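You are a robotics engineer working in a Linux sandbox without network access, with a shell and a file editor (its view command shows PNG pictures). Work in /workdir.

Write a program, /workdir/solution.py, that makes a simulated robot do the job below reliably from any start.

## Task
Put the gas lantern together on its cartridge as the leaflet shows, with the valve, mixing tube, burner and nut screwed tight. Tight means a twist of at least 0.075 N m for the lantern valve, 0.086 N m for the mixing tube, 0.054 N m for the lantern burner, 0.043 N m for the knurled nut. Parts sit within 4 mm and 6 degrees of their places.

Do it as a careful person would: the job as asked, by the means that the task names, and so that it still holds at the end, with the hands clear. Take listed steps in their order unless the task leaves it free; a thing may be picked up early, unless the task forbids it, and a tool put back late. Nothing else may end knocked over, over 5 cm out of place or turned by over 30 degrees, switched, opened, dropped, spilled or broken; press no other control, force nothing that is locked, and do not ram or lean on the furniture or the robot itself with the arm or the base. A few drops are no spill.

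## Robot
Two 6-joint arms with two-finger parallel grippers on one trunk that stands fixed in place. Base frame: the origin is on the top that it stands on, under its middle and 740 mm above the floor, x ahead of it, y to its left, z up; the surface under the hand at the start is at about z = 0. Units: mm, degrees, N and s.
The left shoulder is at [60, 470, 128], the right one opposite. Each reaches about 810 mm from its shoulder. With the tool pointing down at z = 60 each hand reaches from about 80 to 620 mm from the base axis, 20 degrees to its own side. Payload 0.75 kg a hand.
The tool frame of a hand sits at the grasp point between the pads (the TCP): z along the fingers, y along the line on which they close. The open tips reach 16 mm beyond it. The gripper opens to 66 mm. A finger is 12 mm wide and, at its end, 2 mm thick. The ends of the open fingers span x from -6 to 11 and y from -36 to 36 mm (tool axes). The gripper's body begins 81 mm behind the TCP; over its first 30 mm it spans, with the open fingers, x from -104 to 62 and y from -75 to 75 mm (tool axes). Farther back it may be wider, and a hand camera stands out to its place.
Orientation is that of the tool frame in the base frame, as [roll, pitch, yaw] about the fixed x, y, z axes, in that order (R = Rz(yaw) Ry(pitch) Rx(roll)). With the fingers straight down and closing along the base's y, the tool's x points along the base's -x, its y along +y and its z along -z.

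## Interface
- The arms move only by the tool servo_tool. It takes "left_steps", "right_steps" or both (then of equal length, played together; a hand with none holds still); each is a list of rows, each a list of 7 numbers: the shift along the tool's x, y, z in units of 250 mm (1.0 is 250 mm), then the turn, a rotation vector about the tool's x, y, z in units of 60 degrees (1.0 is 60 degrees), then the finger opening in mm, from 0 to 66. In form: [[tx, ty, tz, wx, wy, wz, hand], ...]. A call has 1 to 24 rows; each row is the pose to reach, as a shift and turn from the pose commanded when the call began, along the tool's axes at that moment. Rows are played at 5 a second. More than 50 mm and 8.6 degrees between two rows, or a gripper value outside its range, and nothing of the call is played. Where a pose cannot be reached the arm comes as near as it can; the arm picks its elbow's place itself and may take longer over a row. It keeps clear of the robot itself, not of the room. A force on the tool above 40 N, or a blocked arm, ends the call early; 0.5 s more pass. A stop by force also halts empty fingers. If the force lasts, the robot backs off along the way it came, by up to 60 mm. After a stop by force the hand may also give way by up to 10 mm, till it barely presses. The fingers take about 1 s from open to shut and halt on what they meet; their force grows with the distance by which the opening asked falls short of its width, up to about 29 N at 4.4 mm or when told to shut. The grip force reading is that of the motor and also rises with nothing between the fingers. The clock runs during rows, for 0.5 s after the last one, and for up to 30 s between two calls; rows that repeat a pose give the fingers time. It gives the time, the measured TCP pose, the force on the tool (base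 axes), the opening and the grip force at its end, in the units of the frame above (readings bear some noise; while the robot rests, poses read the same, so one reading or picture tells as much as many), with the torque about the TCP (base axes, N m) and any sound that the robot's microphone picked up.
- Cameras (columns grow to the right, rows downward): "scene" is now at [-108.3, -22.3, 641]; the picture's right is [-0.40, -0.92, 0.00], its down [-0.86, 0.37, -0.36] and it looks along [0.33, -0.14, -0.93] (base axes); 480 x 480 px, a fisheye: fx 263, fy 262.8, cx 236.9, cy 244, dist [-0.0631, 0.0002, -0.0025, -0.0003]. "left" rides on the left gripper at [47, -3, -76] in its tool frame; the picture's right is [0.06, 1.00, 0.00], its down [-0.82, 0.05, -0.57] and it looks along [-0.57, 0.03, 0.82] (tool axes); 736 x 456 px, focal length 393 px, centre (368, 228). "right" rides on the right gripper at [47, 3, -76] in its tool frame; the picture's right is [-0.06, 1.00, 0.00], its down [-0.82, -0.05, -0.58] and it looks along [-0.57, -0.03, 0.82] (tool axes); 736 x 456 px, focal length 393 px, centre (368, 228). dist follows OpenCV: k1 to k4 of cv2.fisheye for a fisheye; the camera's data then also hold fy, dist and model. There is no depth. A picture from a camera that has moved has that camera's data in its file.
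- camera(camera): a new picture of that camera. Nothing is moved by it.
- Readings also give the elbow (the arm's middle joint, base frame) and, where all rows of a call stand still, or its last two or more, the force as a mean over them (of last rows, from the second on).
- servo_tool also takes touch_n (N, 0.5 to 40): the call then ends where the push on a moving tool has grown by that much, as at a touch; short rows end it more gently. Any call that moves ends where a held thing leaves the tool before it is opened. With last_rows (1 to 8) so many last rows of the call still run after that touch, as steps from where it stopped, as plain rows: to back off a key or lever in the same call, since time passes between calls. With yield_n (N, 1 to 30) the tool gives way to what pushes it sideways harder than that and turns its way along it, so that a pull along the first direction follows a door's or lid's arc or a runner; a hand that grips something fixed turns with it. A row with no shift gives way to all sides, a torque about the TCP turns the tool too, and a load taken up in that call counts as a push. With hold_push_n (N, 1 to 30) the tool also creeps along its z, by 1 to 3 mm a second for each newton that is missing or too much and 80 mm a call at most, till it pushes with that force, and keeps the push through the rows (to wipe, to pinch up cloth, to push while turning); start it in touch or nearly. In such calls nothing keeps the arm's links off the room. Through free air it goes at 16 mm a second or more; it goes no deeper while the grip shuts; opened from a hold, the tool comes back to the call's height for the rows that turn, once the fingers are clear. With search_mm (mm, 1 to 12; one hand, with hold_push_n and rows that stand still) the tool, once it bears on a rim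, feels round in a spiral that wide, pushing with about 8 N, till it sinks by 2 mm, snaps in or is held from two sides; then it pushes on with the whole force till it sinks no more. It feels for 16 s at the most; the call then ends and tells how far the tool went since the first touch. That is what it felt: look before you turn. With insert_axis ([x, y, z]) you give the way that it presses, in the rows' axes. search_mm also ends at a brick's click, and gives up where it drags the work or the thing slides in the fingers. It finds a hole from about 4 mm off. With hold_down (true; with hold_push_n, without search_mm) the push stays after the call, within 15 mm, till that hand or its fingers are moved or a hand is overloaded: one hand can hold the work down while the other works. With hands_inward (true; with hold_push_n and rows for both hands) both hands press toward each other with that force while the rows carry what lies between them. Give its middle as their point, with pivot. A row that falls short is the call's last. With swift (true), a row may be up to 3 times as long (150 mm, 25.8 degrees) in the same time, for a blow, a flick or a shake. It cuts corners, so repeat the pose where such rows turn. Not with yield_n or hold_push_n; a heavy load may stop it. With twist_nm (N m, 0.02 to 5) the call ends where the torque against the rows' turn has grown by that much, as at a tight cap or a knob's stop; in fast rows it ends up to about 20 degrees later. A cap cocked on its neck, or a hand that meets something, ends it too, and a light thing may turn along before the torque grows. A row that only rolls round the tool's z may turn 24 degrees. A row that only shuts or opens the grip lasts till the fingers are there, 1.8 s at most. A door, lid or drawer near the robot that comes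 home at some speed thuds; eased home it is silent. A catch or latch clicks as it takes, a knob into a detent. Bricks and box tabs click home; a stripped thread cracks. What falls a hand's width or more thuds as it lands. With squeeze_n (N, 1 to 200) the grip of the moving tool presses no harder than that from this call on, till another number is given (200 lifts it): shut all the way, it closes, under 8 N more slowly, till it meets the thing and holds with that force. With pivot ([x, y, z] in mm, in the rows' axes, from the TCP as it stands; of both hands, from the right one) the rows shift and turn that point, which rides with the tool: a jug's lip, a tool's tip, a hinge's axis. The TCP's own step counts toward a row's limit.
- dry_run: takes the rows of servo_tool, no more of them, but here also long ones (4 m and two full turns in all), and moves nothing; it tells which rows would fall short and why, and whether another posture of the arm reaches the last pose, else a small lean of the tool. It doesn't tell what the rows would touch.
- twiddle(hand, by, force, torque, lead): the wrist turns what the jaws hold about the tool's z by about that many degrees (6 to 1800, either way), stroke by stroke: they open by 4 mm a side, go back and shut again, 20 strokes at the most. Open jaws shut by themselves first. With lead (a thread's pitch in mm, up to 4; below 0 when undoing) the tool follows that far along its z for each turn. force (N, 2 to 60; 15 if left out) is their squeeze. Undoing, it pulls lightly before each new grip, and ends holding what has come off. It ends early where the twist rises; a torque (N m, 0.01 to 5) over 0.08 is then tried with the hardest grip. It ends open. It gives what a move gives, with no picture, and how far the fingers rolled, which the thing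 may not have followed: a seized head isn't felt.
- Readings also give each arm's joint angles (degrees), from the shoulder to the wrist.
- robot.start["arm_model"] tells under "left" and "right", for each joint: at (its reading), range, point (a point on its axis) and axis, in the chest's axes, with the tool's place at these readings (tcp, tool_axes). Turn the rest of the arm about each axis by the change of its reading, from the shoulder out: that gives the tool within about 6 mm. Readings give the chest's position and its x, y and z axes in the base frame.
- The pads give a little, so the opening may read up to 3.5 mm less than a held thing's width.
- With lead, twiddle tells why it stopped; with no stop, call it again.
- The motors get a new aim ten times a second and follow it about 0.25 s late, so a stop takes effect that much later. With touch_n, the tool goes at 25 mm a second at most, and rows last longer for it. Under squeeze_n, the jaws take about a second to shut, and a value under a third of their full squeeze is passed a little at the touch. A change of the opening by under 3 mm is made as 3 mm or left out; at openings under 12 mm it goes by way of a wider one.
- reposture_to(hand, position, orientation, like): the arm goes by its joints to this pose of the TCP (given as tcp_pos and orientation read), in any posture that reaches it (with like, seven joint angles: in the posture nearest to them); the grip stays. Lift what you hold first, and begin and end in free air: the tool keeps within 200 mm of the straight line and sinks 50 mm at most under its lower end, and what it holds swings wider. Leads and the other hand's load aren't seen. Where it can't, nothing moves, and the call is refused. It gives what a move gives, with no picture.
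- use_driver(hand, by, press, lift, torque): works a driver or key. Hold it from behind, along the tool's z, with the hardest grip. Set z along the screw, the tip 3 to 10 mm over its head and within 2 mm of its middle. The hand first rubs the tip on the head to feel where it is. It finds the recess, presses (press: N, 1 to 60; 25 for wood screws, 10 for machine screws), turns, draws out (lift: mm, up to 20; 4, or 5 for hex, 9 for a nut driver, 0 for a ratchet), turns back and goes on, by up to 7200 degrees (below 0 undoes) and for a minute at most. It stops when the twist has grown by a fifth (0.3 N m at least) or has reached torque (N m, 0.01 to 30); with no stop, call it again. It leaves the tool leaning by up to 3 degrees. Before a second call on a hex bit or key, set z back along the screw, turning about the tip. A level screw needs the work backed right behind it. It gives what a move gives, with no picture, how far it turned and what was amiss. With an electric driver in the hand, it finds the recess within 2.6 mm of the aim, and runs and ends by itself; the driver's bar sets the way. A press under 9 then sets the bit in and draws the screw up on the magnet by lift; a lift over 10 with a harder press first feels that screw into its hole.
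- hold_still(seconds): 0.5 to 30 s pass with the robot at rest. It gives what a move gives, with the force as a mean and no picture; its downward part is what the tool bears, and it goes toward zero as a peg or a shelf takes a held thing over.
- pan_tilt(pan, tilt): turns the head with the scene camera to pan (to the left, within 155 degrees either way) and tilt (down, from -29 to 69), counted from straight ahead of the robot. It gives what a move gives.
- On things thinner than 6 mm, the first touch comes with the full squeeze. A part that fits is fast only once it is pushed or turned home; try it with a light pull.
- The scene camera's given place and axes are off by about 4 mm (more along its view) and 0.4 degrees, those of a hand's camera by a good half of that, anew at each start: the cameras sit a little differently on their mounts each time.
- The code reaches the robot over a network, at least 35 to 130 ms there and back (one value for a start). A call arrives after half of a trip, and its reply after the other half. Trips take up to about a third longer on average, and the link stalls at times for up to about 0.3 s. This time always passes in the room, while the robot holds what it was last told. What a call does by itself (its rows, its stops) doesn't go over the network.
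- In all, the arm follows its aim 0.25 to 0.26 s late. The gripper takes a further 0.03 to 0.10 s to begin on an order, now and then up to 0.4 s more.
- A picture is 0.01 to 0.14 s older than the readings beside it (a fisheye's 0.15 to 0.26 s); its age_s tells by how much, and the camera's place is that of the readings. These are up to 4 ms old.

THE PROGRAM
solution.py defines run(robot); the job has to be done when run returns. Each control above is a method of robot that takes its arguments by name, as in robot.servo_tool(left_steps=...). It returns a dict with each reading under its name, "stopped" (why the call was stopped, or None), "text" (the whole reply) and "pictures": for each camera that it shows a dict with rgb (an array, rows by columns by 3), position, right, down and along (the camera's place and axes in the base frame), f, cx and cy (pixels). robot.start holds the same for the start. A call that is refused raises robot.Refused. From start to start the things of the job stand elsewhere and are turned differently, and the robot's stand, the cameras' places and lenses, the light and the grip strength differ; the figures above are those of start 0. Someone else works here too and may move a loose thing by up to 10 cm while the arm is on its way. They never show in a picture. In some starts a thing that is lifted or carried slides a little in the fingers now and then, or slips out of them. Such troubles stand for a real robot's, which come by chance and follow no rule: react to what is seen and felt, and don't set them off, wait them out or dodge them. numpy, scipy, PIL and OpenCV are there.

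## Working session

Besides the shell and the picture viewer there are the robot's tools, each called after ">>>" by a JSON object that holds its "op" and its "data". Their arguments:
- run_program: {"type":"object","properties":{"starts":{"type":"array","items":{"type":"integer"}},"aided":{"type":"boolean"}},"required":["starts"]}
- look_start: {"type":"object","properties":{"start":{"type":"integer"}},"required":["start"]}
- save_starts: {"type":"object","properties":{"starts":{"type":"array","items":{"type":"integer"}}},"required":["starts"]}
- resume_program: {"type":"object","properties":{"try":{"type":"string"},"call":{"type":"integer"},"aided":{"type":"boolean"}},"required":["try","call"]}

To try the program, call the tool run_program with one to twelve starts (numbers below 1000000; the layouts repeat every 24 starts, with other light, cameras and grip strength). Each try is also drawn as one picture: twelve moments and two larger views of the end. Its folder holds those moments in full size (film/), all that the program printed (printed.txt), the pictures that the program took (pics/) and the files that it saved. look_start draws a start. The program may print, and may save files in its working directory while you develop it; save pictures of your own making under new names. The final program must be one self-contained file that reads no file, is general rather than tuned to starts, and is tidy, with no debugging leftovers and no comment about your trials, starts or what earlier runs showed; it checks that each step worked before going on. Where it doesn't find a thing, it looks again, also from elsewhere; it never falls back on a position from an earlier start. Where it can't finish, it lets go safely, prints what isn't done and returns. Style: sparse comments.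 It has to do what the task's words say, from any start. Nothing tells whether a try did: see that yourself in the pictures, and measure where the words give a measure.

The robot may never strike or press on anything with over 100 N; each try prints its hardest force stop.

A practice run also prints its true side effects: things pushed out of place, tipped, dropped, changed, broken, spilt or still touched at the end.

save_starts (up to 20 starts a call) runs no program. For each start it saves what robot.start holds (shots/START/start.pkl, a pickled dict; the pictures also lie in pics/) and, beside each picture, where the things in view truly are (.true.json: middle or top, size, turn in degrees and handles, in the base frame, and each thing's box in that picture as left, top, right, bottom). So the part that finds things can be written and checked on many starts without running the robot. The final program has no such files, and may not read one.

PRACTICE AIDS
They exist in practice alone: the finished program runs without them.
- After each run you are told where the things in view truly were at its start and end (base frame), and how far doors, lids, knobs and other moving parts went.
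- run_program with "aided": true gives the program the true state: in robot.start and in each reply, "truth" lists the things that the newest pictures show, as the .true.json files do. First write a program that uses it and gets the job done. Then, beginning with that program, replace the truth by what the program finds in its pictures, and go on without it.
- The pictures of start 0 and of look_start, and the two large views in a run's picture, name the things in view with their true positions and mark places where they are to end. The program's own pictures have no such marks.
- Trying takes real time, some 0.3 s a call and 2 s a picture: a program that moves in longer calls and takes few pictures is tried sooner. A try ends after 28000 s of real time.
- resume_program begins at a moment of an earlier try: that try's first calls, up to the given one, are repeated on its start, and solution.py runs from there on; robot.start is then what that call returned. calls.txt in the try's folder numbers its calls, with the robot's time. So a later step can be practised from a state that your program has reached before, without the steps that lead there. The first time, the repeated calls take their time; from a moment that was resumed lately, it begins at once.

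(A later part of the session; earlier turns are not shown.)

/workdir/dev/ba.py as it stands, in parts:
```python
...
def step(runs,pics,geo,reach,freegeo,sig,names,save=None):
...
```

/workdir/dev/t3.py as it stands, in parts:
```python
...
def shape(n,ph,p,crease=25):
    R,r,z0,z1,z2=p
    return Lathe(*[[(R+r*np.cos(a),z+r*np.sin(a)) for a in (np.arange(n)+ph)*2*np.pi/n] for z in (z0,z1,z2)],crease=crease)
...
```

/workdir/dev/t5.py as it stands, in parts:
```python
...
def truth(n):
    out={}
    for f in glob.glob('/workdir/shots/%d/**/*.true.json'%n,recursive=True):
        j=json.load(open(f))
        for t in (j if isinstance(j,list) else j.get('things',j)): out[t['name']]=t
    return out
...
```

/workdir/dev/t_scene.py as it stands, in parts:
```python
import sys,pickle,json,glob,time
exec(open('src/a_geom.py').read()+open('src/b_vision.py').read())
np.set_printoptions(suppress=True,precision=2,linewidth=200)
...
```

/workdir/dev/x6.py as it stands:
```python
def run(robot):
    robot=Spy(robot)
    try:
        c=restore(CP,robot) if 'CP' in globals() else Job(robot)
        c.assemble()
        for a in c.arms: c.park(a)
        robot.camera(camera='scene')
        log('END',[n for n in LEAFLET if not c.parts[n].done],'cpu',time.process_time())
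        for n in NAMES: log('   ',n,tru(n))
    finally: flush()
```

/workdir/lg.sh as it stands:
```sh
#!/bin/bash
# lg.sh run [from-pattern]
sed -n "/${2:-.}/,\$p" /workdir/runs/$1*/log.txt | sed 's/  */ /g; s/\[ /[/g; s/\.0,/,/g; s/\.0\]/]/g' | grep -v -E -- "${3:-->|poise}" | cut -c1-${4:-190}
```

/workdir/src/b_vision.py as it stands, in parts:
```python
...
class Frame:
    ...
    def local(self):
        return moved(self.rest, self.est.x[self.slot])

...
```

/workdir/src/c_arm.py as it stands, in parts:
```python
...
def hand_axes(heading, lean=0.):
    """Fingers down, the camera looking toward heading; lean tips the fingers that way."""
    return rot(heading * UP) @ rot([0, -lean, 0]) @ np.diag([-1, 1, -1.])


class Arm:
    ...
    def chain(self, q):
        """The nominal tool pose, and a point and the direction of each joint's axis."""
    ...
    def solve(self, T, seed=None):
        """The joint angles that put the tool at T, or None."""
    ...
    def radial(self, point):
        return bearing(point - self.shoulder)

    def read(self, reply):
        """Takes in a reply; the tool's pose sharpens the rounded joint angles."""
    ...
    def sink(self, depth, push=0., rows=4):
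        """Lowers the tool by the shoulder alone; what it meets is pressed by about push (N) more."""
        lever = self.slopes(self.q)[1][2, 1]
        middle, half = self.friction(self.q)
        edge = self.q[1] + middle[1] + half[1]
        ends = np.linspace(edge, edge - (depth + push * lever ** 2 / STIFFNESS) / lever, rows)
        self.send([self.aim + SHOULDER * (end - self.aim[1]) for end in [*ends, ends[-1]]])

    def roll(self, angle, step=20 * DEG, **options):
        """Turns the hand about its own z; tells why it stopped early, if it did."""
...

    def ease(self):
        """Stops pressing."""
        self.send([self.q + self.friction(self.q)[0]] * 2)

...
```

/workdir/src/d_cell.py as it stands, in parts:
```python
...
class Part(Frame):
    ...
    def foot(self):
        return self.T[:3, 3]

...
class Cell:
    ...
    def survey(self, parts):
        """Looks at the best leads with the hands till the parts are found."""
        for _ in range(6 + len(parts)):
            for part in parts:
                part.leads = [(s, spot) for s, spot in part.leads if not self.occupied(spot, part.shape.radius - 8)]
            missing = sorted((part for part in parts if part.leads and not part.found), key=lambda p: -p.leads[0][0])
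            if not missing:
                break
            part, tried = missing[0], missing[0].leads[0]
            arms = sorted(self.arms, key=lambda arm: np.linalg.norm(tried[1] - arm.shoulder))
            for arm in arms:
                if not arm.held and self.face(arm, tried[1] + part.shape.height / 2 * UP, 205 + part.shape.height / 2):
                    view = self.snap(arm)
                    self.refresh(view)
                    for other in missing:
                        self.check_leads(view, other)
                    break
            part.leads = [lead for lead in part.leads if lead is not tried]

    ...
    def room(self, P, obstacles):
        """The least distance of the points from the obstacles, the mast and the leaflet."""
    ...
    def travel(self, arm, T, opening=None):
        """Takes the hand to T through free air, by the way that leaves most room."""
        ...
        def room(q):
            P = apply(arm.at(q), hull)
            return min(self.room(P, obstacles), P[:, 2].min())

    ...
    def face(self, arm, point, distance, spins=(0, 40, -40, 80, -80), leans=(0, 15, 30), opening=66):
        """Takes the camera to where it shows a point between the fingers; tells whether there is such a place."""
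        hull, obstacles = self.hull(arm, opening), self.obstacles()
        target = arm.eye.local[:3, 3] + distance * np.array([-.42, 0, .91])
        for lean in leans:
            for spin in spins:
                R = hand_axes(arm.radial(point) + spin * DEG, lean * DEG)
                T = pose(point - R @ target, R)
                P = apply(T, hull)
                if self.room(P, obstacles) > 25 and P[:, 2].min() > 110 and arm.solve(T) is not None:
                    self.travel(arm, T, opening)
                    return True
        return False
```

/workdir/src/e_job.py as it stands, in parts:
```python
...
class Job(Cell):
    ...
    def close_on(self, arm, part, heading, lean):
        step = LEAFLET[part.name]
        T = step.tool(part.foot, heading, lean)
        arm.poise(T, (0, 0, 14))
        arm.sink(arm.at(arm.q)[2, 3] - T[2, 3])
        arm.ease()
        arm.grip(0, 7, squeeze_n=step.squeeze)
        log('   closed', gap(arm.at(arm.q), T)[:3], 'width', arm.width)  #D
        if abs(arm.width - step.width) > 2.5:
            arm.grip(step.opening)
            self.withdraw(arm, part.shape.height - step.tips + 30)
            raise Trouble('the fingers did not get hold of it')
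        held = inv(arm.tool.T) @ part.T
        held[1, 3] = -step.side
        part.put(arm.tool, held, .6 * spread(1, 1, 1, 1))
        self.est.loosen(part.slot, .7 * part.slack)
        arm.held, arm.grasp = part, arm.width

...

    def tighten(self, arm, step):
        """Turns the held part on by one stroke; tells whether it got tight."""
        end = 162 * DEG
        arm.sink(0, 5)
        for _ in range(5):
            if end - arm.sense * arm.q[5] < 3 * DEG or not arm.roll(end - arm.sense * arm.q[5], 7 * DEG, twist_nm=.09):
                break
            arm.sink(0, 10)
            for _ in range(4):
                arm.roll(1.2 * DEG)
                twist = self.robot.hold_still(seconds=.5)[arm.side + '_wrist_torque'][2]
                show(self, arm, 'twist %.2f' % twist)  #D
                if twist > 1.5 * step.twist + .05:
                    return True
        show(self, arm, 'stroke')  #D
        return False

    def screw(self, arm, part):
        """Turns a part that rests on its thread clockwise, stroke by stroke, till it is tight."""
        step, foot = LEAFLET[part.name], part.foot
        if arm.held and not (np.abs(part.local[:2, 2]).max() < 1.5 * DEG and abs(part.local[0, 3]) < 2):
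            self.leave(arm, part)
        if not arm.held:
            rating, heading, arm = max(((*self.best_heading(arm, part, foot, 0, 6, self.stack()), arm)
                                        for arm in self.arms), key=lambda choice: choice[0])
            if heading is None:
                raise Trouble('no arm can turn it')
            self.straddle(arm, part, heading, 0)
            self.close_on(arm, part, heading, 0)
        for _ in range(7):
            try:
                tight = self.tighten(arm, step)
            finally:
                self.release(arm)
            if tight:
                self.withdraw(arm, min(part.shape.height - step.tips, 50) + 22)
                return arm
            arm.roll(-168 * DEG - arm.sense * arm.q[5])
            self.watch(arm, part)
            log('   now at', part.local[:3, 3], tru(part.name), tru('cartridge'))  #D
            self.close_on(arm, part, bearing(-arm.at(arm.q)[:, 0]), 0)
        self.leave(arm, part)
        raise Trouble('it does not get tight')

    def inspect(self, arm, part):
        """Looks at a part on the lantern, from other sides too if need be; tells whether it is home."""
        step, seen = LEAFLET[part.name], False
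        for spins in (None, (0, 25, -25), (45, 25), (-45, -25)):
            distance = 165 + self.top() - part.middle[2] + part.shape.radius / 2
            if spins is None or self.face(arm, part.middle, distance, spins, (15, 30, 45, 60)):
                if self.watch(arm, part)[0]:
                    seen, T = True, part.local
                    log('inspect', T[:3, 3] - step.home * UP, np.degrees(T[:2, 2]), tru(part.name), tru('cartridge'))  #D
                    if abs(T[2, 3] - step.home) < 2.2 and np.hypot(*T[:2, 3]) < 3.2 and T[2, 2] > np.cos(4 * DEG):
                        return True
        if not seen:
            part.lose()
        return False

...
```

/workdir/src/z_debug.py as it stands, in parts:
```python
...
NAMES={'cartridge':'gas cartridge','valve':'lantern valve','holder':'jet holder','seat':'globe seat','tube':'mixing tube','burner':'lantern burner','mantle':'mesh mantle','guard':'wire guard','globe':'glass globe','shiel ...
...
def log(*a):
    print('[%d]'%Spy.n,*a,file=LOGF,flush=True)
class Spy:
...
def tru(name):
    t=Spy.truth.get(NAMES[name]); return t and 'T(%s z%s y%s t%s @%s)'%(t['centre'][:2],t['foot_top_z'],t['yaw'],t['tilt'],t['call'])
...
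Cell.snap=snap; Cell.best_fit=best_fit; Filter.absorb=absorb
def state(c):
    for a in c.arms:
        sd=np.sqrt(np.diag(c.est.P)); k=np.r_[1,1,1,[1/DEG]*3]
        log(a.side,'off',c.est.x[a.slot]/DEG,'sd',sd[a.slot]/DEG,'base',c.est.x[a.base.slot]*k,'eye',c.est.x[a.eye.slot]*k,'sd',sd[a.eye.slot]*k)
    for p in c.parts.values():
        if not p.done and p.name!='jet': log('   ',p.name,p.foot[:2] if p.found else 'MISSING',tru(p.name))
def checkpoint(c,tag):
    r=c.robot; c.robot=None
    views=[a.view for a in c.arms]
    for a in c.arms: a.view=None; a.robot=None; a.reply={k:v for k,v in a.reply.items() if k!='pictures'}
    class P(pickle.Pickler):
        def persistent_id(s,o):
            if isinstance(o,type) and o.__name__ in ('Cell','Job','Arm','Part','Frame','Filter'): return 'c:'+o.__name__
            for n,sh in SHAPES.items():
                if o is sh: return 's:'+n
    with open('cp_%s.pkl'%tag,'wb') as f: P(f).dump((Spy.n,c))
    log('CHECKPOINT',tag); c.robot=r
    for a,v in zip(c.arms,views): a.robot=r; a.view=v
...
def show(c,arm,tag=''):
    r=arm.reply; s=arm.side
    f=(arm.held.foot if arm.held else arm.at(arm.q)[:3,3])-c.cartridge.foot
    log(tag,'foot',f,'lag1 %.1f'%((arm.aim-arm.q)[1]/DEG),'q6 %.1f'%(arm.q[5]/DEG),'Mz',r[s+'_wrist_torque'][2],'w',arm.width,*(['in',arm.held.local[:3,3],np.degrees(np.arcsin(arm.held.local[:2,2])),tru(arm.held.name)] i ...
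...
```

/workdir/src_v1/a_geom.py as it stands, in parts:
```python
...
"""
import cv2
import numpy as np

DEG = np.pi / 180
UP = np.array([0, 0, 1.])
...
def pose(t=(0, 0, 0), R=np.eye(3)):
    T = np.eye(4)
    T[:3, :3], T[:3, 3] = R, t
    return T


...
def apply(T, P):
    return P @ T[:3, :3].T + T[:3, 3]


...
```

View /workdir/runs/022_start0/film.png

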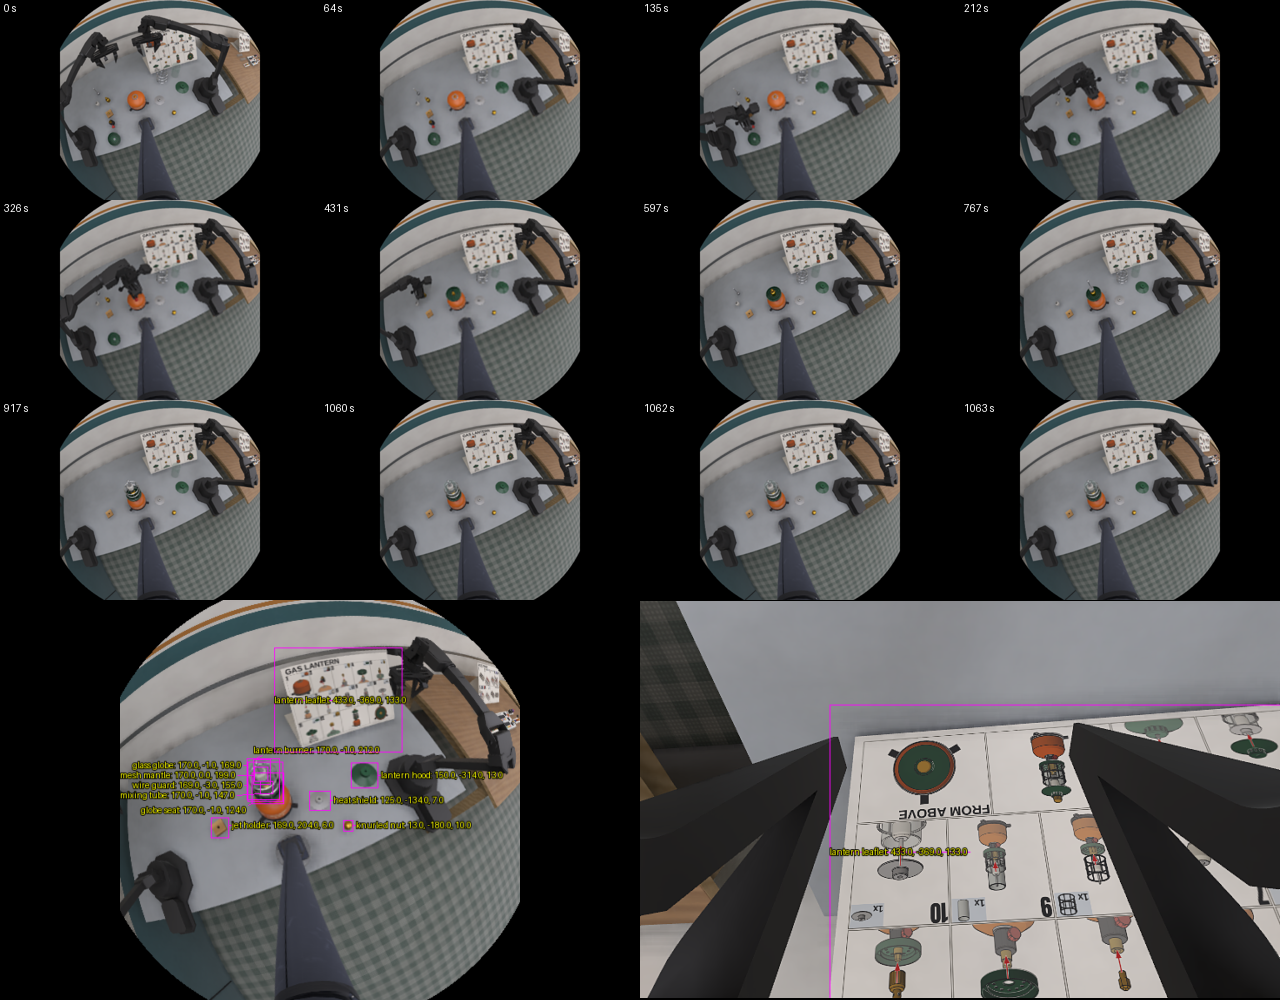

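```bash
cd /workdir; ./lg.sh 022_start0 'CHECKPOINT burner_held' 'fit|->|poise|travel|stroke| off |^\[[0-9]*\] (cartridge|holder|burner|mantle|guard|globe|shield|hood|nut) (\[|MISS)' 200 | head -80; ./lg.sh 022_start0 . '->|poise' | sed -n '1,/plan valve/p' | grep -E 'shield|travel' | head -50
```

```text
[284] CHECKPOINT burner_held
[284] vantage 1.15 [-36.83 -2.33 0. ]
[286] vantage True True foot [-35.98 -1.76 189.3 ] lag1 -2.3 q6 2.5 Mz -0.02 w 23.0 in [0.19 -0.05 21.62] [0.05 -0.01] T([134, -2] z[189, 283] y-130.0 t0 @286)
[292] gate foot [-0.25 0.01 168.28] lag1 -0.1 q6 -1.8 Mz -0.01 w 23.0
[293] rests foot [-0.27 0.15 168.15] lag1 0.1 q6 -1.8 Mz -0.01 w 23.0
[300] now at [-0.07 -0.08 168.94] T([170, -1] z[168, 262] y71.0 t0 @300) T([178, -1] z[0, 95] y-89.0 t0 @300)
[306] closed [-0.4 1.73 3.11] width 22.8
[314] now at [-0.03 -0.09 168.23] T([170, 0] z[167, 261] y101.0 t0 @314) T([179, 0] z[0, 95] y-89.0 t0 @314)
[319] closed [-0.39 0.39 -0.54] width 23.0
[327] now at [-0.05 -0.06 167.2 ] T([170, 0] z[166, 260] y132.0 t0 @327) T([179, 0] z[0, 95] y-89.0 t0 @327)
[331] closed [0.06 -0.03 0.9 ] width 23.0
[334] REPLY servo_tool stopped in row 18 (left hand): the torque grew by the amount asked; the commanded pose is now the measured one []
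[337] twist 0.07 foot [0.89 0.58 166.24] lag1 1.1 q6 -96.8 Mz 0.11 w 22.8
[339] twist 0.08 foot [0.91 0.61 166.21] lag1 1.0 q6 -98.0 Mz 0.1 w 22.8
[341] twist 0.16 foot [1.24 0.64 166.26] lag1 1.0 q6 -99.0 Mz 0.21 w 22.8
[345] inspect [-0.2 0.2 -0.07] [-0.05 0.06] T([170, -1] z[165, 259] y-130.0 t0 @345) T([179, 0] z[0, 95] y-89.0 t0 @345)
[345] CHECKPOINT burner
[348] plan mantle 40.6 left [15. -41.91 -76.41]
[360] closed [0.11 -0.28 -0.05] width 26.9
[362] held True [5.3 -0.06 26.98] [-15.25 0.08] width 26.9 T([271, 278] z[32, 62] y-87.0 t0 @362)
[362] CHECKPOINT mantle_held
[362] vantage 1.14 [-9.16 37.91 0. ]
[364] vantage True True foot [-9.38 36.89 271.4 ] lag1 -0.3 q6 -1.5 Mz -0.05 w 26.9 in [5.3 -0.07 27.14] [-15.45 0.15] T([162, 36] z[272, 302] y-121.0 t0 @364)
[369] gate foot [0.18 -0.74 256.51] lag1 0.4 q6 -1.7 Mz -0.03 w 26.9
[373] rests foot [0.53 0.23 183.64] lag1 0.3 q6 -1.9 Mz -0.03 w 26.9
[377] inspect [0.49 0.15 -0.46] [0.16 -0.27] T([171, 0] z[184, 214] y-122.0 t0 @377) T([179, 0] z[0, 95] y-89.0 t0 @377)
[377] CHECKPOINT mantle
[380] plan guard 32.8 left [45. -72.88 -76.46]
[393] closed [-0.33 0.75 -1.31] width 2.9
[395] held True [50.05 -36.63 56.98] [-43.59 0.9 ] width 2.9 T([266, -207] z[30, 104] y-89.0 t1 @395)
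[395] CHECKPOINT guard_held
[395] vantage 0.58 [-135.05 99.76 0. ]
[398] vantage True True foot [-134.97 100.4 272.34] lag1 -1.2 q6 19.8 Mz 0.05 w 2.9 in [50.27 -36.08 57.06] [-43.55 0.48] T([36, 99] z[272, 346] y-93.0 t1 @398)
[407] gate foot [-0.71 -0.25 126.39] lag1 0.2 q6 -12.4 Mz 0.02 w 2.9
[413] gate foot [-0.16 -0.45 121.01] lag1 0.3 q6 -12.8 Mz 0.0 w 2.9
[414] rests foot [-0.41 -1.19 119.42] lag1 0.4 q6 -13.0 Mz -0.03 w 2.9
[418] inspect [0.35 -1.18 0.44] [-0.06 -0.05] T([171, -2] z[119, 191] y-92.0 t0 @418) T([179, 0] z[0, 95] y-89.0 t0 @418)
[418] CHECKPOINT guard
[420] plan globe 37.2 right [30. 36.59 76.63]
[429] closed [0.31 -0.63 -0.31] width 58.6
[431] held True [40.2 -0.76 86.97] [-29.59 -0.77] width 58.6 T([264, -319] z[32, 133] y-88.0 t1 @431)
[431] CHECKPOINT globe_held
[431] vantage 0.90 [-23.11 -97.19 0. ]
[433] vantage True True foot [-25.24 -97.37 270.33] lag1 0.3 q6 -1.2 Mz -0.02 w 58.6 in [40.16 0.33 87.21] [-29.44 -1.47] T([144, -101] z[271, 372] y-48.0 t1 @433)
[442] gate foot [-0.38 2.07 188.37] lag1 0.6 q6 -5.8 Mz 0.03 w 58.6
[449] gate foot [-0.24 -0.16 186.84] lag1 0.3 q6 -6.1 Mz 0.03 w 58.6
[455] gate foot [0.93 0.98 125.63] lag1 0.8 q6 -3.1 Mz 0.0 w 58.6
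[462] gate foot [2.07 0.6 123.91] lag1 0.7 q6 -2.3 Mz -0.06 w 58.6
[469] gate foot [2.42 1.17 123.92] lag1 0.6 q6 -3.2 Mz -0.05 w 58.6
[475] gate foot [-0.61 0.45 122.53] lag1 0.5 q6 -1.6 Mz -0.04 w 58.6
[482] gate foot [0.49 1.58 119.59] lag1 0.2 q6 -2.5 Mz 0.0 w 58.6
[483] rests foot [0.59 1.91 119.64] lag1 0.5 q6 -2.5 Mz 0.0 w 58.6
[487] inspect [-0.43 -1.12 0.46] [-0.12 -0.07] T([170, -1] z[119, 219] y-47.0 t0 @487) T([179, 0] z[0, 95] y-89.0 t0 @487)
[487] CHECKPOINT globe
[489] TROUBLE shield it was not found < assemble mount w [15.8, 66]
[490] truth T([125, -134] z[0, 14] y-90.0 t0 @490) T([179, 0] z[0, 95] y-89.0 t0 @487)
[491] TROUBLE shield it was not found < assemble mount w [15.8, 66]
[492] truth T([125, -134] z[0, 14] y-90.0 t0 @492) T([179, 0] z[0, 95] y-89.0 t0 @487)
[493] TROUBLE shield it was not found < assemble mount w [15.8, 66]
[494] truth T([125, -134] z[0, 14] y-90.0 t0 @494) T([179, 0] z[0, 95] y-89.0 t0 @487)
[495] TROUBLE shield it was not found < assemble mount w [15.8, 66]
[496] truth T([125, -134] z[0, 14] y-90.0 t0 @496) T([179, 0] z[0, 95] y-89.0 t0 @487)
[497] END ['shield', 'hood', 'nut'] cpu 84.25785669
[497] cartridge T([179, 0] z[0, 95] y-89.0 t0 @487)
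[497] valve T([161, -1] z[86, 130] y-83.0 t0 @209)
[497] holder T([169, 204] z[0, 12] y-77.0 t0 @497)
[497] seat T([170, -1] z[116, 131] y-64.0 t0 @497)
[497] tube T([170, -1] z[119, 174] y-85.0 t0 @497)
[497] burner T([170, -1] z[165, 259] y-130.0 t0 @497)
[497] mantle T([170, 0] z[184, 214] y-128.0 t0 @497)
[497] guard T([169, -3] z[119, 191] y-89.0 t0 @497)
[497] globe T([170, -1] z[119, 219] y-47.0 t0 @497)
[497] shield T([125, -134] z[0, 14] y-90.0 t0 @497)
[497] hood T([150, -314] z[0, 25] y-77.0 t0 @497)
[497] nut T([13, -180] z[0, 20] y-110.0 t0 @497)
[497] jet T([170, 0] z[120, 141] y-106.0 t0 @201)
[0] travel spare 86 via 0
[1] travel spare 86 via 0
[3] travel spare 66 via 0
[5] travel spare 60 via 0
[7] travel spare 60 via 0
[9] travel spare 44 via 0
[11] travel spare 49 via 0
[12] travel spare 44 via 0
[14] travel spare 62 via 0
[16] travel spare 59 via 0
[18] travel spare 48 via 0
[20] travel spare 45 via 0
[21] travel spare 8 via 0
[23] fit shield score 0.21 n 100 share 0.44 d 254 (0.0s)
[23] travel spare 8 via 0
[24] travel spare 5 via 0
[26] fit shield score 0.40 n 184 share 1.00 d 317 (0.1s)
[26] travel spare 10 via 0
[27] travel spare 56 via 0
[29] fit shield score 0.29 n 169 share 1.00 d 345 (0.1s)
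[29] travel spare 40 via 0
[31] fit shield score 0.15 n 185 share 1.00 d 311 (0.0s)
[31] travel spare 56 via 0
[32] travel spare 20 via 0
[34] fit shield score 0.25 n 186 share 1.00 d 316 (0.1s)
[34] travel spare 23 via 0
[36] shield MISSING T([125, -134] z[0, 14] y-90.0 t0 @36)
```

```bash
cd /workdir; cat dev/off.py; cat runs/022_start0/calls.txt | head -50; ls runs/022_start0/pics | head -50
```

```text
import sys,os,glob,json,zlib,base64
os.chdir('/tmp')
exec(''.join(open(f).read() for f in sorted(glob.glob('/workdir/src/[a-y]_*.py')))+open('/workdir/src/z_debug.py').read())
def rdir(n): return glob.glob('/workdir/runs/%s*'%n)[0]
def load(n,tag): return restore(base64.b64encode(zlib.compress(open(rdir(n)+'/cp_%s.pkl'%tag,'rb').read())),None)
def pic(f):
    j=json.load(open(f[:-4]+'.json')); j['rgb']=cv2.imread(f)[...,::-1]; return j
def sync(arm,p):
    """sets arm.q from a picture's given camera pose"""
    T=View(p).given@inv(arm.eye.rest)
    x=arm.est.x.copy(); arm.est.x[:]=0; q=arm.solve(T); arm.est.x[:]=x; arm.q=q
def shrunk(p,k):
    p=dict(p); p['rgb']=cv2.resize(p['rgb'],None,fx=1/k,fy=1/k,interpolation=cv2.INTER_AREA); p['f']/=k; p['cx']/=k; p['cy']/=k; return p
def over(v,sh,T,z=2,im=None):
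    if im is None: im=cv2.resize(v.rgb,None,fx=z,fy=z,interpolation=cv2.INTER_CUBIC)
    X,u,_,seen=v.outline(sh,T,4)
    for x in (u[seen]+.5)*z-.5: cv2.circle(im,(int(x[0]*8),int(x[1]*8)),7,(255,0,255),-1,cv2.LINE_AA,3)
    return im
1 4.3 s servo_tool
2 7.8 s servo_tool
3 7.9 s camera
4 23.4 s servo_tool
5 23.6 s camera
6 27.4 s servo_tool
7 27.5 s camera
8 32.9 s servo_tool
9 33.1 s camera
10 36.6 s servo_tool
11 36.8 s camera
12 41.4 s servo_tool
13 45.9 s servo_tool
14 46.0 s camera
15 49.6 s servo_tool
16 49.8 s camera
17 55.2 s servo_tool
18 55.3 s camera
19 58.9 s servo_tool
20 59.0 s camera
21 63.9 s servo_tool
22 67.4 s servo_tool
23 67.6 s camera
24 72.0 s servo_tool
25 75.8 s servo_tool
26 75.9 s camera
27 81.4 s servo_tool
28 85.9 s servo_tool
29 86.0 s camera
30 92.0 s servo_tool
31 92.1 s camera
32 95.8 s servo_tool
33 101.2 s servo_tool
34 101.3 s camera
35 111.5 s servo_tool
36 111.6 s camera
37 115.5 s servo_tool
38 120.0 s servo_tool
39 120.1 s camera
40 122.7 s servo_tool
41 122.8 s camera
42 124.7 s servo_tool
43 127.1 s servo_tool
44 129.6 s servo_tool
45 131.2 s servo_tool
46 132.3 s servo_tool
47 134.5 s servo_tool
48 136.2 s servo_tool
49 136.3 s camera
50 140.3 s servo_tool
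000_left.json
000_left.png
000_right.json
000_right.png
000_scene.json
000_scene.png
004_scene.json
004_scene.png
007_left.json
007_left.png
009_left.json
009_left.png
012_left.json
012_left.png
014_left.json
014_left.png
018_right.json
018_right.png
021_right.json
021_right.png
024_right.json
024_right.png
026_right.json
026_right.png
030_left.json
030_left.png
034_right.json
034_right.png
038_left.json
038_left.png
041_left.json
041_left.png
045_right.json
045_right.png
048_right.json
048_right.png
052_left.json
052_left.png
054_left.json
054_left.png
064_left.json
064_left.png
066_left.json
066_left.png
070_left.json
070_left.png
086_left.json
086_left.png
103_left.json
103_left.png
```

```bash
cd /workdir; python3 - <<'E'
p='src/d_cell.py'; s=open(p).read()
s=s.replace("""part.shape.height / 2 * UP, 205 + part.shape.height / 2):""","""part.shape.height / 2 * UP, 215 + part.shape.height / 3):""")
old=s[s.index("        target = arm.eye.local[:3, 3] + distance"):]
new='''        for extra, lean, spin in product((0, 45, 90), leans, spins):
            R = hand_axes(arm.radial(point) + spin * DEG, lean * DEG)
            T = pose(point - R @ (arm.eye.local[:3, 3] + (distance + extra) * np.array([-.42, 0, .91])), R)
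            P = apply(T, hull)
            if self.room(P, obstacles) > 25 and P[:, 2].min() > 110 and arm.solve(T) is not None:
                self.travel(arm, T, opening)
                return True
        return False
'''
s=s.replace(old,new)
open(p,'w').write(s)
p='src/a_geom.py'; s=open(p).read()
s=s.replace('import cv2\n','from itertools import product\n\nimport cv2\n',1)
open(p,'w').write(s)
p='src/z_debug.py'; s=open(p).read()
a=s.index('def state(c):'); b=s.index('def checkpoint')
s=s[:a]+'''def state(c):
    if not hasattr(c,'told'):
        c.told=1
        for a in c.arms:
            k=np.r_[1,1,1,[1/DEG]*3]
            log(a.side,'off',c.est.x[a.slot]/DEG,'base',c.est.x[a.base.slot]*k,'eye',c.est.x[a.eye.slot]*k)
    out=[]
    for p in c.parts.values():
        t=Spy.truth.get(NAMES[p.name])
        if p.parent is None and not p.found: out.append(p.name+' MISSING '+str(tru(p.name)))
        elif p.parent is None and t and np.linalg.norm(p.foot[:2]-t['centre'][:2])>16: out.append('%s WRONG %s %s'%(p.name,p.foot[:2],tru(p.name)))
    log('STATE',*out)
'''+s[b:]
open(p,'w').write(s)
E
./lg.sh 022_start21 . 'fit|->|poise|travel|stroke| off |^\[[0-9]*\] (cartridge|valve|holder|tube|burner|mantle|guard|globe|shield|hood|nut) (\[)' 200 | head -60
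python3 dev/mk.py runs/022_start0 globe; cat dev/mk.py; ./build.sh src/z_debug.py dev/cp.py dev/x6.py
```

```text
[34] seat MISSING T([80, 293] z[0, 15] y-64.0 t0 @34)
[34] plan valve 42.4 left [0. -89.19 -76.62]
[44] closed [0.86 -0.66 -0.69] width 14.9
[46] held True [0.86 -0.05 47.39] [-0.25 0.07] width 14.9 T([56, 180] z[31, 76] y-72.0 t0 @46)
[46] CHECKPOINT valve_held
[46] vantage 0.46 [-32.91 24.46 0. ]
[48] vantage True True foot [-32.17 24.14 108.48] lag1 -0.2 q6 6.3 Mz 0.01 w 14.9 in [0.86 -0.03 47.38] [-0.24 0.01] T([130, 20] z[108, 152] y-59.0 t0 @48)
[55] gate foot [0.04 0.09 89.97] lag1 -0.0 q6 2.9 Mz -0.02 w 14.9
[56] rests foot [-0.15 0.33 89.84] lag1 0.2 q6 2.9 Mz 0.0 w 14.9
[63] now at [0.1 0.14 89.15] T([176, 7] z[89, 133] y136.0 t0 @63) T([178, 0] z[0, 95] y-90.0 t0 @63)
[68] closed [0.2 -0.16 3.45] width 14.9
[76] now at [0.04 0.17 88.45] T([173, 9] z[88, 132] y166.0 t0 @76) T([179, 0] z[0, 95] y-90.0 t0 @76)
[83] closed [-0.08 -0.07 2.65] width 14.9
[91] now at [-0.01 0.17 87.44] T([168, 8] z[87, 131] y-164.0 t0 @91) T([179, -1] z[0, 95] y-91.0 t0 @91)
[98] closed [0.1 2.39 1.41] width 14.9
[101] REPLY servo_tool stopped in row 15 (left hand): the torque grew by the amount asked; the commanded pose is now the measured one []
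[104] twist 0.08 foot [1.03 2.22 86.62] lag1 1.2 q6 -81.3 Mz 0.05 w 14.9
[106] twist 0.14 foot [1. 2.29 86.57] lag1 1.1 q6 -82.1 Mz 0.15 w 14.9
[108] twist 0.15 foot [1. 2.21 86.53] lag1 1.2 q6 -83.4 Mz 0.11 w 14.9
[110] twist 0.15 foot [1.06 2.25 86.53] lag1 1.2 q6 -84.8 Mz 0.17 w 14.9
[115] now at [0.03 0.17 86.52] T([163, -5] z[86, 130] y-77.0 t0 @115) T([180, -5] z[0, 95] y-109.0 t0 @115)
[122] closed [0.16 0.62 4.12] width 14.9
[124] REPLY servo_tool stopped in row 2 (left hand): the torque grew by the amount asked; the commanded pose is now the measured one []
[127] twist 0.11 foot [0.07 -0.1 86.13] lag1 1.0 q6 166.5 Mz 0.07 w 14.9
[129] twist 0.20 foot [0.05 -0.1 86.12] lag1 1.0 q6 165.4 Mz 0.17 w 14.9
[133] inspect [-0.1 0.15 0.82] [0.11 0.26] T([163, -5] z[86, 130] y-77.0 t0 @133) T([181, -5] z[0, 95] y-108.0 t0 @133)
[133] CHECKPOINT valve
[135] seat MISSING T([80, 293] z[0, 15] y-64.0 t0 @135)
[135] plan jet 43.6 left [0. 290.85 -76.42]
[147] closed [0.12 -0. -0.18] width 11.1
[149] held True [-1.77 -0.01 26.43] [1.93 0.1 ] width 11.1 T([128, 190] z[39, 60] y-100.0 t1 @149)
[149] CHECKPOINT jet_held
[149] vantage 0.99 [-76.35 -4.78 0. ]
[151] vantage True True foot [-74.14 -4.21 144.24] lag1 -0.1 q6 11.5 Mz -0.01 w 11.1 in [-2.07 0. 26.74] [2.29 0.12] T([98, -5] z[145, 167] y-107.0 t2 @151)
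[156] gate foot [0.73 -1.09 122.34] lag1 -0.4 q6 2.7 Mz -0.02 w 11.1
[157] rests foot [0.68 -1.17 119.07] lag1 -0.1 q6 2.7 Mz -0.01 w 11.1
[161] inspect [0.08 -0.04 -0.25] [-0.05 -0.02] T([173, -3] z[120, 141] y-107.0 t0 @161) T([181, -5] z[0, 95] y-108.0 t0 @161)
[161] CHECKPOINT jet
[163] seat MISSING T([80, 293] z[0, 15] y-64.0 t0 @163)
[163] TROUBLE seat it was not found < assemble mount w [26, 65.9]
[164] truth T([80, 293] z[0, 15] y-64.0 t0 @164) T([181, -5] z[0, 95] y-108.0 t0 @161)
[165] seat MISSING T([80, 293] z[0, 15] y-64.0 t0 @165)
[165] TROUBLE seat it was not found < assemble mount w [26, 65.9]
[166] truth T([80, 293] z[0, 15] y-64.0 t0 @166) T([181, -5] z[0, 95] y-108.0 t0 @161)
[167] seat MISSING T([80, 293] z[0, 15] y-64.0 t0 @167)
[167] TROUBLE seat it was not found < assemble mount w [26, 65.9]
[168] truth T([80, 293] z[0, 15] y-64.0 t0 @168) T([181, -5] z[0, 95] y-108.0 t0 @161)
[169] seat MISSING T([80, 293] z[0, 15] y-64.0 t0 @169)
[169] TROUBLE seat it was not found < assemble mount w [26, 65.9]
[170] truth T([80, 293] z[0, 15] y-64.0 t0 @170) T([181, -5] z[0, 95] y-108.0 t0 @161)
[171] END ['seat', 'tube', 'burner', 'mantle', 'guard', 'globe', 'shield', 'hood', 'nut'] cpu 43.652766291
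[171] cartridge T([181, -5] z[0, 95] y-108.0 t0 @161)
[171] valve T([163, -5] z[86, 130] y-77.0 t0 @171)
[171] holder T([128, 189] z[0, 12] y-99.0 t0 @171)
[171] seat T([80, 293] z[0, 15] y-64.0 t0 @171)
[171] tube T([281, 71] z[0, 55] y-99.0 t0 @171)
[171] burner T([383, 183] z[0, 94] y-107.0 t0 @171)
[171] mantle T([295, 290] z[0, 30] y-59.0 t0 @171)
[171] guard T([263, -171] z[0, 72] y-87.0 t0 @171)
[171] globe T([281, -306] z[0, 100] y-86.0 t0 @171)
['[431] CHECKPOINT globe_held\n', '[487] CHECKPOINT globe\n']
import sys,zlib,base64
# usage: mk.py run_dir tag  -> dev/cp.py with CP data; prints call number
import pickletools,pickle,io
d=open('%s/cp_%s.pkl'%(sys.argv[1],sys.argv[2]),'rb').read()
open('dev/cp.py','w').write("CP=%r\n"%base64.b64encode(zlib.compress(d)).decode())
print([l for l in open(sys.argv[1]+'/log.txt') if 'CHECKPOINT '+sys.argv[2] in l])
```

```bash
cd /workdir; python3 - <<'E'
p='src/e_job.py'; s=open(p).read()
a=s.index("    def tighten("); b=s.index("    def screw(")
s=s[:a]+'''    def tighten(self, arm, step, pace):
        """Turns the held part on by one stroke; tells whether it got tight."""
        arm.sink(0, 5)
        for _ in range(5):
            left = 162 * DEG - arm.sense * arm.q[5]
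            if left < 3 * DEG or not arm.roll(left, pace, twist_nm=max(step.twist, .06)):
                break
            arm.sink(0, 10)
            twists = [0, 0]
            for _ in range(5):
                arm.roll(1.2 * DEG)
                twists.append(arm.twist())
                show(self, arm, 'twist %.3f lag %.2f' % (twists[-1], (arm.aim - arm.q)[5] / DEG))  #D
                # The reading holds the wrist's friction too; it levels off where the grip or the cartridge slips.
                if twists[-1] > 1.5 * step.twist + .06 or min(twists[-3:]) > step.twist + .045:
                    return True
            if twists[-1] > step.twist + .02:
                break
        show(self, arm, 'stroke %.3f lag %.2f' % (arm.twist(), (arm.aim - arm.q)[5] / DEG))  #D
        return False

'''+s[b:]
s=s.replace("""        for _ in range(7):
            try:
                tight = self.tighten(arm, step)""","""        for pace in np.radians([9, 9, 9, 4, 4, 4, 4]):
            try:
                tight = self.tighten(arm, step, pace)""")
s=s.replace("""                    if abs(T[2, 3] - step.home) < 2.2""","""                    if part.name in ('shield', 'hood', 'nut'): return True  #D
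                    if abs(T[2, 3] - step.home) < 2.2""")
s=s.replace("""        if abs(arm.width - step.width) > 2.5:""","""        if part.name in ('shield', 'hood', 'nut') and arm.width > 15: step.width = arm.width  #D
        if abs(arm.width - step.width) > 2.5:""")
open(p,'w').write(s)
p='src/c_arm.py'; s=open(p).read()
s=s.replace('''    def ease(self):''','''    def twist(self):
        """The torque with which the hand turns clockwise."""
        return -self.chain(self.q)[0][:3, 2] @ self.robot.hold_still(seconds=.8)[self.side + '_wrist_torque']

    def ease(self):''')
open(p,'w').write(s)
E
./build.sh src/z_debug.py dev/x6.py
```

```text
(no output)
```

>>> {"op": "run_program", "data": {"starts": [1,2,4,10,12,21], "aided": true}}

```text
start 1: the program ran to its end; ended at 486 s after 246 calls; force stops 0; side effects: none; picture: runs/023_start1/film.png
truly, at the start (base frame, mm): globe seat middle [85.0, 311.0, 8.0], turned -91.0 degrees; mesh mantle middle [234.0, 211.0, 15.0], turned -96.0 degrees; wire guard middle [264.0, -137.0, 36.0], turned -88.0 degrees; glass globe middle [211.0, -285.0, 50.0], turned -59.0 degrees; heat shield middle [121.0, -165.0, 7.0], turned -87.0 degrees; lantern hood middle [5.0, -291.0, 13.0], turned -85.0 degrees; lantern valve middle [87.0, 164.0, 22.0], turned -79.0 degrees; mixing tube middle [278.0, 149.0, 28.0], turned -63.0 degrees; lantern burner middle [385.0, 172.0, 47.0], turned -90.0 degrees; knurled nut middle [0.0, -161.0, 10.0], turned -101.0 degrees; lantern leaflet middle [452.0, -227.0, 133.0], turned -80.0 degrees; gas cartridge middle [178.0, 0.0, 48.0], turned -90.0 degrees; jet holder middle [165.0, 122.0, 6.0], turned -96.0 degrees
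truly, at the end (base frame, mm): gas jet middle [228.0, -89.0, 6.0], turned -151.0 degrees; globe seat middle [85.0, 311.0, 8.0], turned -91.0 degrees; mesh mantle middle [234.0, 211.0, 15.0], turned -96.0 degrees; wire guard middle [264.0, -137.0, 36.0], turned -89.0 degrees; glass globe middle [211.0, -285.0, 50.0], turned -59.0 degrees; heat shield middle [121.0, -165.0, 7.0], turned -87.0 degrees; lantern hood middle [5.0, -291.0, 13.0], turned -85.0 degrees; lantern valve middle [161.0, -3.0, 108.0], turned -69.0 degrees; mixing tube middle [278.0, 149.0, 28.0], turned -63.0 degrees; lantern burner middle [385.0, 172.0, 47.0], turned -90.0 degrees; knurled nut middle [0.0, -161.0, 10.0], turned -101.0 degrees; lantern leaflet middle [452.0, -227.0, 133.0], turned -80.0 degrees; jet holder middle [166.0, 123.0, 6.0], turned -96.0 degrees
jet: it does not sit right
jet: it was not found
jet: it was not found
jet: it was not found

start 2: the program ran to its end; ended at 1851 s after 880 calls; force stops 0; side effects: none; picture: runs/023_start2/film.png
truly, at the start (base frame, mm): globe seat middle [12.0, 214.0, 8.0], turned -75.0 degrees; mesh mantle middle [102.0, 313.0, 15.0], turned -57.0 degrees; wire guard middle [241.0, -128.0, 36.0], turned -112.0 degrees; glass globe middle [251.0, -295.0, 50.0], turned -66.0 degrees; heat shield middle [129.0, -80.0, 7.0], turned -103.0 degrees; lantern hood middle [87.0, -234.0, 13.0], turned -61.0 degrees; lantern valve middle [-13.0, 113.0, 22.0], turned -70.0 degrees; mixing tube middle [265.0, 229.0, 28.0], turned -63.0 degrees; lantern burner middle [236.0, 337.0, 47.0], turned -77.0 degrees; knurled nut middle [22.0, -134.0, 10.0], turned -103.0 degrees; lantern leaflet middle [462.0, -255.0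, 133.0], turned -102.0 degrees; jet holder middle [190.0, 199.0, 6.0], turned -101.0 degrees; gas cartridge middle [178.0, 50.0, 48.0], turned -90.0 degrees
truly, at the end (base frame, mm): globe seat middle [188.0, 72.0, 124.0], turned -146.0 degrees; wire guard middle [189.0, 72.0, 155.0], turned -100.0 degrees; glass globe middle [12.0, 156.0, 30.0], turned -116.0 degrees; lantern hood middle [187.0, 72.0, 231.0], turned -73.0 degrees; mixing tube middle [187.0, 72.0, 147.0], turned -172.0 degrees; knurled nut middle [187.0, 72.0, 259.0], turned -142.0 degrees; lantern leaflet middle [462.0, -255.0, 133.0], turned -102.0 degrees; jet holder middle [190.0, 201.0, 6.0], turned -101.0 degrees
seat: stopped in row 7 (left hand): the held thing left the tool; the commanded pose is now the measured one
nut: it does not get tight

start 4: the program ran to its end; ended at 193 s after 103 calls; force stops 0; side effects: none; picture: runs/023_start4/film.png
truly, at the start (base frame, mm): gas jet middle [262.0, 135.0, 15.0], turned -119.0 degrees; globe seat middle [64.0, 293.0, 8.0], turned -101.0 degrees; mesh mantle middle [145.0, 159.0, 15.0], turned -74.0 degrees; wire guard middle [242.0, -176.0, 36.0], turned -63.0 degrees; glass globe middle [197.0, -341.0, 50.0], turned -98.0 degrees; heat shield middle [138.0, -139.0, 7.0], turned -88.0 degrees; lantern hood middle [100.0, -290.0, 13.0], turned -90.0 degrees; lantern valve middle [-10.0, 95.0, 22.0], turned -58.0 degrees; mixing tube middle [340.0, 75.0, 28.0], turned -73.0 degrees; lantern burner middle [324.0, 174.0, 47.0], turned -69.0 degrees; knurled nut middle [60.0, -120.0, 10.0], turned -115.0 degrees; gas cartridge middle [178.0, 0.0, 48.0], turned -90.0 degrees; jet holder middle [262.0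, 135.0, 6.0], turned -119.0 degrees; lantern leaflet middle [463.0, -200.0, 133.0], turned -96.0 degrees
truly, at the end (base frame, mm): gas jet middle [262.0, 135.0, 15.0], turned -119.0 degrees; globe seat middle [64.0, 293.0, 8.0], turned -101.0 degrees; mesh mantle middle [145.0, 159.0, 15.0], turned -74.0 degrees; wire guard middle [242.0, -176.0, 36.0], turned -63.0 degrees; glass globe middle [197.0, -341.0, 50.0], turned -98.0 degrees; heat shield middle [138.0, -139.0, 7.0], turned -88.0 degrees; lantern hood middle [100.0, -290.0, 13.0], turned -90.0 degrees; lantern valve middle [-10.0, 95.0, 22.0], turned -58.0 degrees; mixing tube middle [340.0, 75.0, 28.0], turned -73.0 degrees; lantern burner middle [324.0, 174.0, 47.0], turned -69.0 degrees; knurled nut middle [60.0, -120.0, 10.0], turned -115.0 degrees; lantern leaflet middle [463.0, -200.0, 133.0], turned -96.0 degrees; jet holder middle [262.0, 135.0, 6.0], turned -119.0 degrees
valve: the fingers did not get hold of it
valve: the fingers did not get hold of it
valve: the fingers did not get hold of it
valve: the fingers did not get hold of it

start 10: the program ran to its end; ended at 1074 s after 519 calls; force stops 0; side effects: none; picture: runs/023_start10/film.png
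truly, at the start (base frame, mm): globe seat middle [290.0, -355.0, 8.0], turned 128.0 degrees; mesh mantle middle [191.0, -416.0, 15.0], turned 66.0 degrees; wire guard middle [63.0, 116.0, 36.0], turned 81.0 degrees; glass globe middle [-5.0, 229.0, 50.0], turned 97.0 degrees; heat shield middle [217.0, 22.0, 7.0], turned 86.0 degrees; lantern hood middle [225.0, 190.0, 13.0], turned 122.0 degrees; lantern valve middle [232.0, -250.0, 22.0], turned 66.0 degrees; mixing tube middle [21.0, -286.0, 28.0], turned 104.0 degrees; lantern burner middle [-33.0, -268.0, 47.0], turned 114.0 degrees; knurled nut middle [322.0, -10.0, 10.0], turned 52.0 degrees; gas cartridge middle [121.0, -100.0, 48.0], turned 90.0 degrees; jet holder middle [27.0, -228.0, 6.0], turned 78.0 degrees
truly, at the end (base frame, mm): globe seat middle [129.0, -101.0, 124.0], turned 172.0 degrees; mesh mantle middle [128.0, -100.0, 199.0], turned 122.0 degrees; wire guard middle [128.0, -100.0, 155.0], turned 127.0 degrees; glass globe middle [128.0, -101.0, 169.0], turned 131.0 degrees; heat shield middle [129.0, -101.0, 226.0], turned 93.0 degrees; lantern hood middle [225.0, 190.0, 13.0], turned 122.0 degrees; mixing tube middle [129.0, -101.0, 147.0], turned 38.0 degrees; lantern burner middle [129.0, -101.0, 212.0], turned 140.0 degrees; knurled nut middle [322.0, -10.0, 10.0], turned 52.0 degrees; jet holder middle [27.0, -228.0, 6.0], turned 78.0 degrees; gas cartridge middle [121.0, -101.0, 48.0], turned 90.0 degrees
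globe: it is not where it was
hood: stopped in row 4 (right hand): the arm was blocked (forearm on something outside); the commanded pose is now the measured one
hood: stopped in row 3 (right hand): the arm was blocked (forearm on something outside); the commanded pose is now the measured one
hood: stopped in row 3 (right hand): the arm was blocked (forearm on something outside); the commanded pose is now the measured one
hood: stopped in row 3 (right hand): the arm was blocked (forearm on something outside); the commanded pose is now the measured one

start 12: the program ran to its end; ended at 1515 s after 778 calls; force stops 0; side effects: lan nut is still touched; picture: runs/023_start12/film.png
truly, at the start (base frame, mm): globe seat middle [64.0, 313.0, 8.0], turned -110.0 degrees; mesh mantle middle [117.0, 213.0, 15.0], turned -108.0 degrees; wire guard middle [310.0, -75.0, 36.0], turned -78.0 degrees; glass globe middle [239.0, -301.0, 50.0], turned -96.0 degrees; heat shield middle [64.0, -165.0, 7.0], turned -57.0 degrees; lantern hood middle [51.0, -314.0, 13.0], turned -69.0 degrees; lantern valve middle [26.0, 165.0, 22.0], turned -68.0 degrees; mixing tube middle [360.0, 56.0, 28.0], turned -108.0 degrees; lantern burner middle [231.0, 284.0, 47.0], turned -77.0 degrees; knurled nut middle [38.0, -66.0, 10.0], turned -90.0 degrees; gas cartridge middle [178.0, 0.0, 48.0], turned -90.0 degrees; jet holder middle [211.0, 154.0, 6.0], turned -123.0 degrees; lantern leaflet middle [415.0, -395.0, 133.0], turned -90.0 degrees
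truly, at the end (base frame, mm): globe seat middle [174.0, -2.0, 124.0], turned 124.0 degrees; mesh mantle middle [173.0, -1.0, 199.0], turned -103.0 degrees; wire guard middle [174.0, -2.0, 155.0], turned -78.0 degrees; glass globe middle [174.0, -1.0, 169.0], turned -70.0 degrees; lantern hood middle [174.0, -2.0, 237.0], turned 140.0 degrees; lantern valve middle [166.0, -7.0, 108.0], turned -52.0 degrees; mixing tube middle [173.0, -2.0, 147.0], turned -156.0 degrees; lantern burner middle [173.0, -2.0, 212.0], turned -112.0 degrees; knurled nut middle [244.0, -471.0, 246.0], turned 162.0 degrees; lantern leaflet middle [415.0, -395.0, 133.0], turned -90.0 degrees; jet holder middle [211.0, 154.0, 6.0], turned -123.0 degrees
globe: the lantern is not where it was
nut: the lantern is not where it was
nut: it is not seen in the hand
nut: it is not seen in the hand
nut: it is not seen in the hand

start 21: the program ran to its end; ended at 334 s after 126 calls; force stops 0; side effects: none; picture: runs/023_start21/film.png
truly, at the start (base frame, mm): globe seat middle [80.0, 293.0, 8.0], turned -64.0 degrees; mesh mantle middle [295.0, 290.0, 15.0], turned -59.0 degrees; wire guard middle [263.0, -171.0, 36.0], turned -87.0 degrees; glass globe middle [281.0, -306.0, 50.0], turned -86.0 degrees; heat shield middle [175.0, -139.0, 7.0], turned -90.0 degrees; lantern hood middle [55.0, -270.0, 13.0], turned -95.0 degrees; lantern valve middle [55.0, 177.0, 22.0], turned -71.0 degrees; mixing tube middle [281.0, 71.0, 28.0], turned -99.0 degrees; lantern burner middle [383.0, 183.0, 47.0], turned -107.0 degrees; knurled nut middle [149.0, -241.0, 10.0], turned -85.0 degrees; lantern leaflet middle [447.0, -197.0, 133.0], turned -84.0 degrees; gas cartridge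 middle [178.0, 0.0, 48.0], turned -90.0 degrees; jet holder middle [128.0, 188.0, 6.0], turned -99.0 degrees
truly, at the end (base frame, mm): gas jet middle [128.0, 188.0, 15.0], turned -99.0 degrees; globe seat middle [80.0, 293.0, 8.0], turned -64.0 degrees; mesh mantle middle [295.0, 290.0, 15.0], turned -59.0 degrees; wire guard middle [263.0, -171.0, 36.0], turned -87.0 degrees; glass globe middle [281.0, -306.0, 50.0], turned -86.0 degrees; heat shield middle [175.0, -139.0, 7.0], turned -90.0 degrees; lantern hood middle [55.0, -270.0, 13.0], turned -95.0 degrees; lantern valve middle [56.0, 192.0, 14.0], turned -157.0 degrees; mixing tube middle [281.0, 71.0, 28.0], turned -99.0 degrees; lantern burner middle [383.0, 183.0, 47.0], turned -107.0 degrees; knurled nut middle [149.0, -241.0, 10.0], turned -85.0 degrees; lantern leaflet middle [447.0, -197.0, 133.0], turned -84.0 degrees; jet holder middle [128.0, 188.0, 6.0], turned -99.0 degrees
valve: stopped in row 5 (left hand): the held thing left the tool; the commanded pose is now the measured one
valve: it was not found
valve: it was not found
valve: it was not found
```

```bash
cd /workdir; for d in runs/023_*; do echo $d $(stat -c %y $d/film | cut -c12-19); done
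```

```text
runs/023_start1 23:36:52
runs/023_start10 23:53:22
runs/023_start12 00:05:06
runs/023_start2 00:32:12
runs/023_start21 23:32:54
runs/023_start4 23:30:48
```

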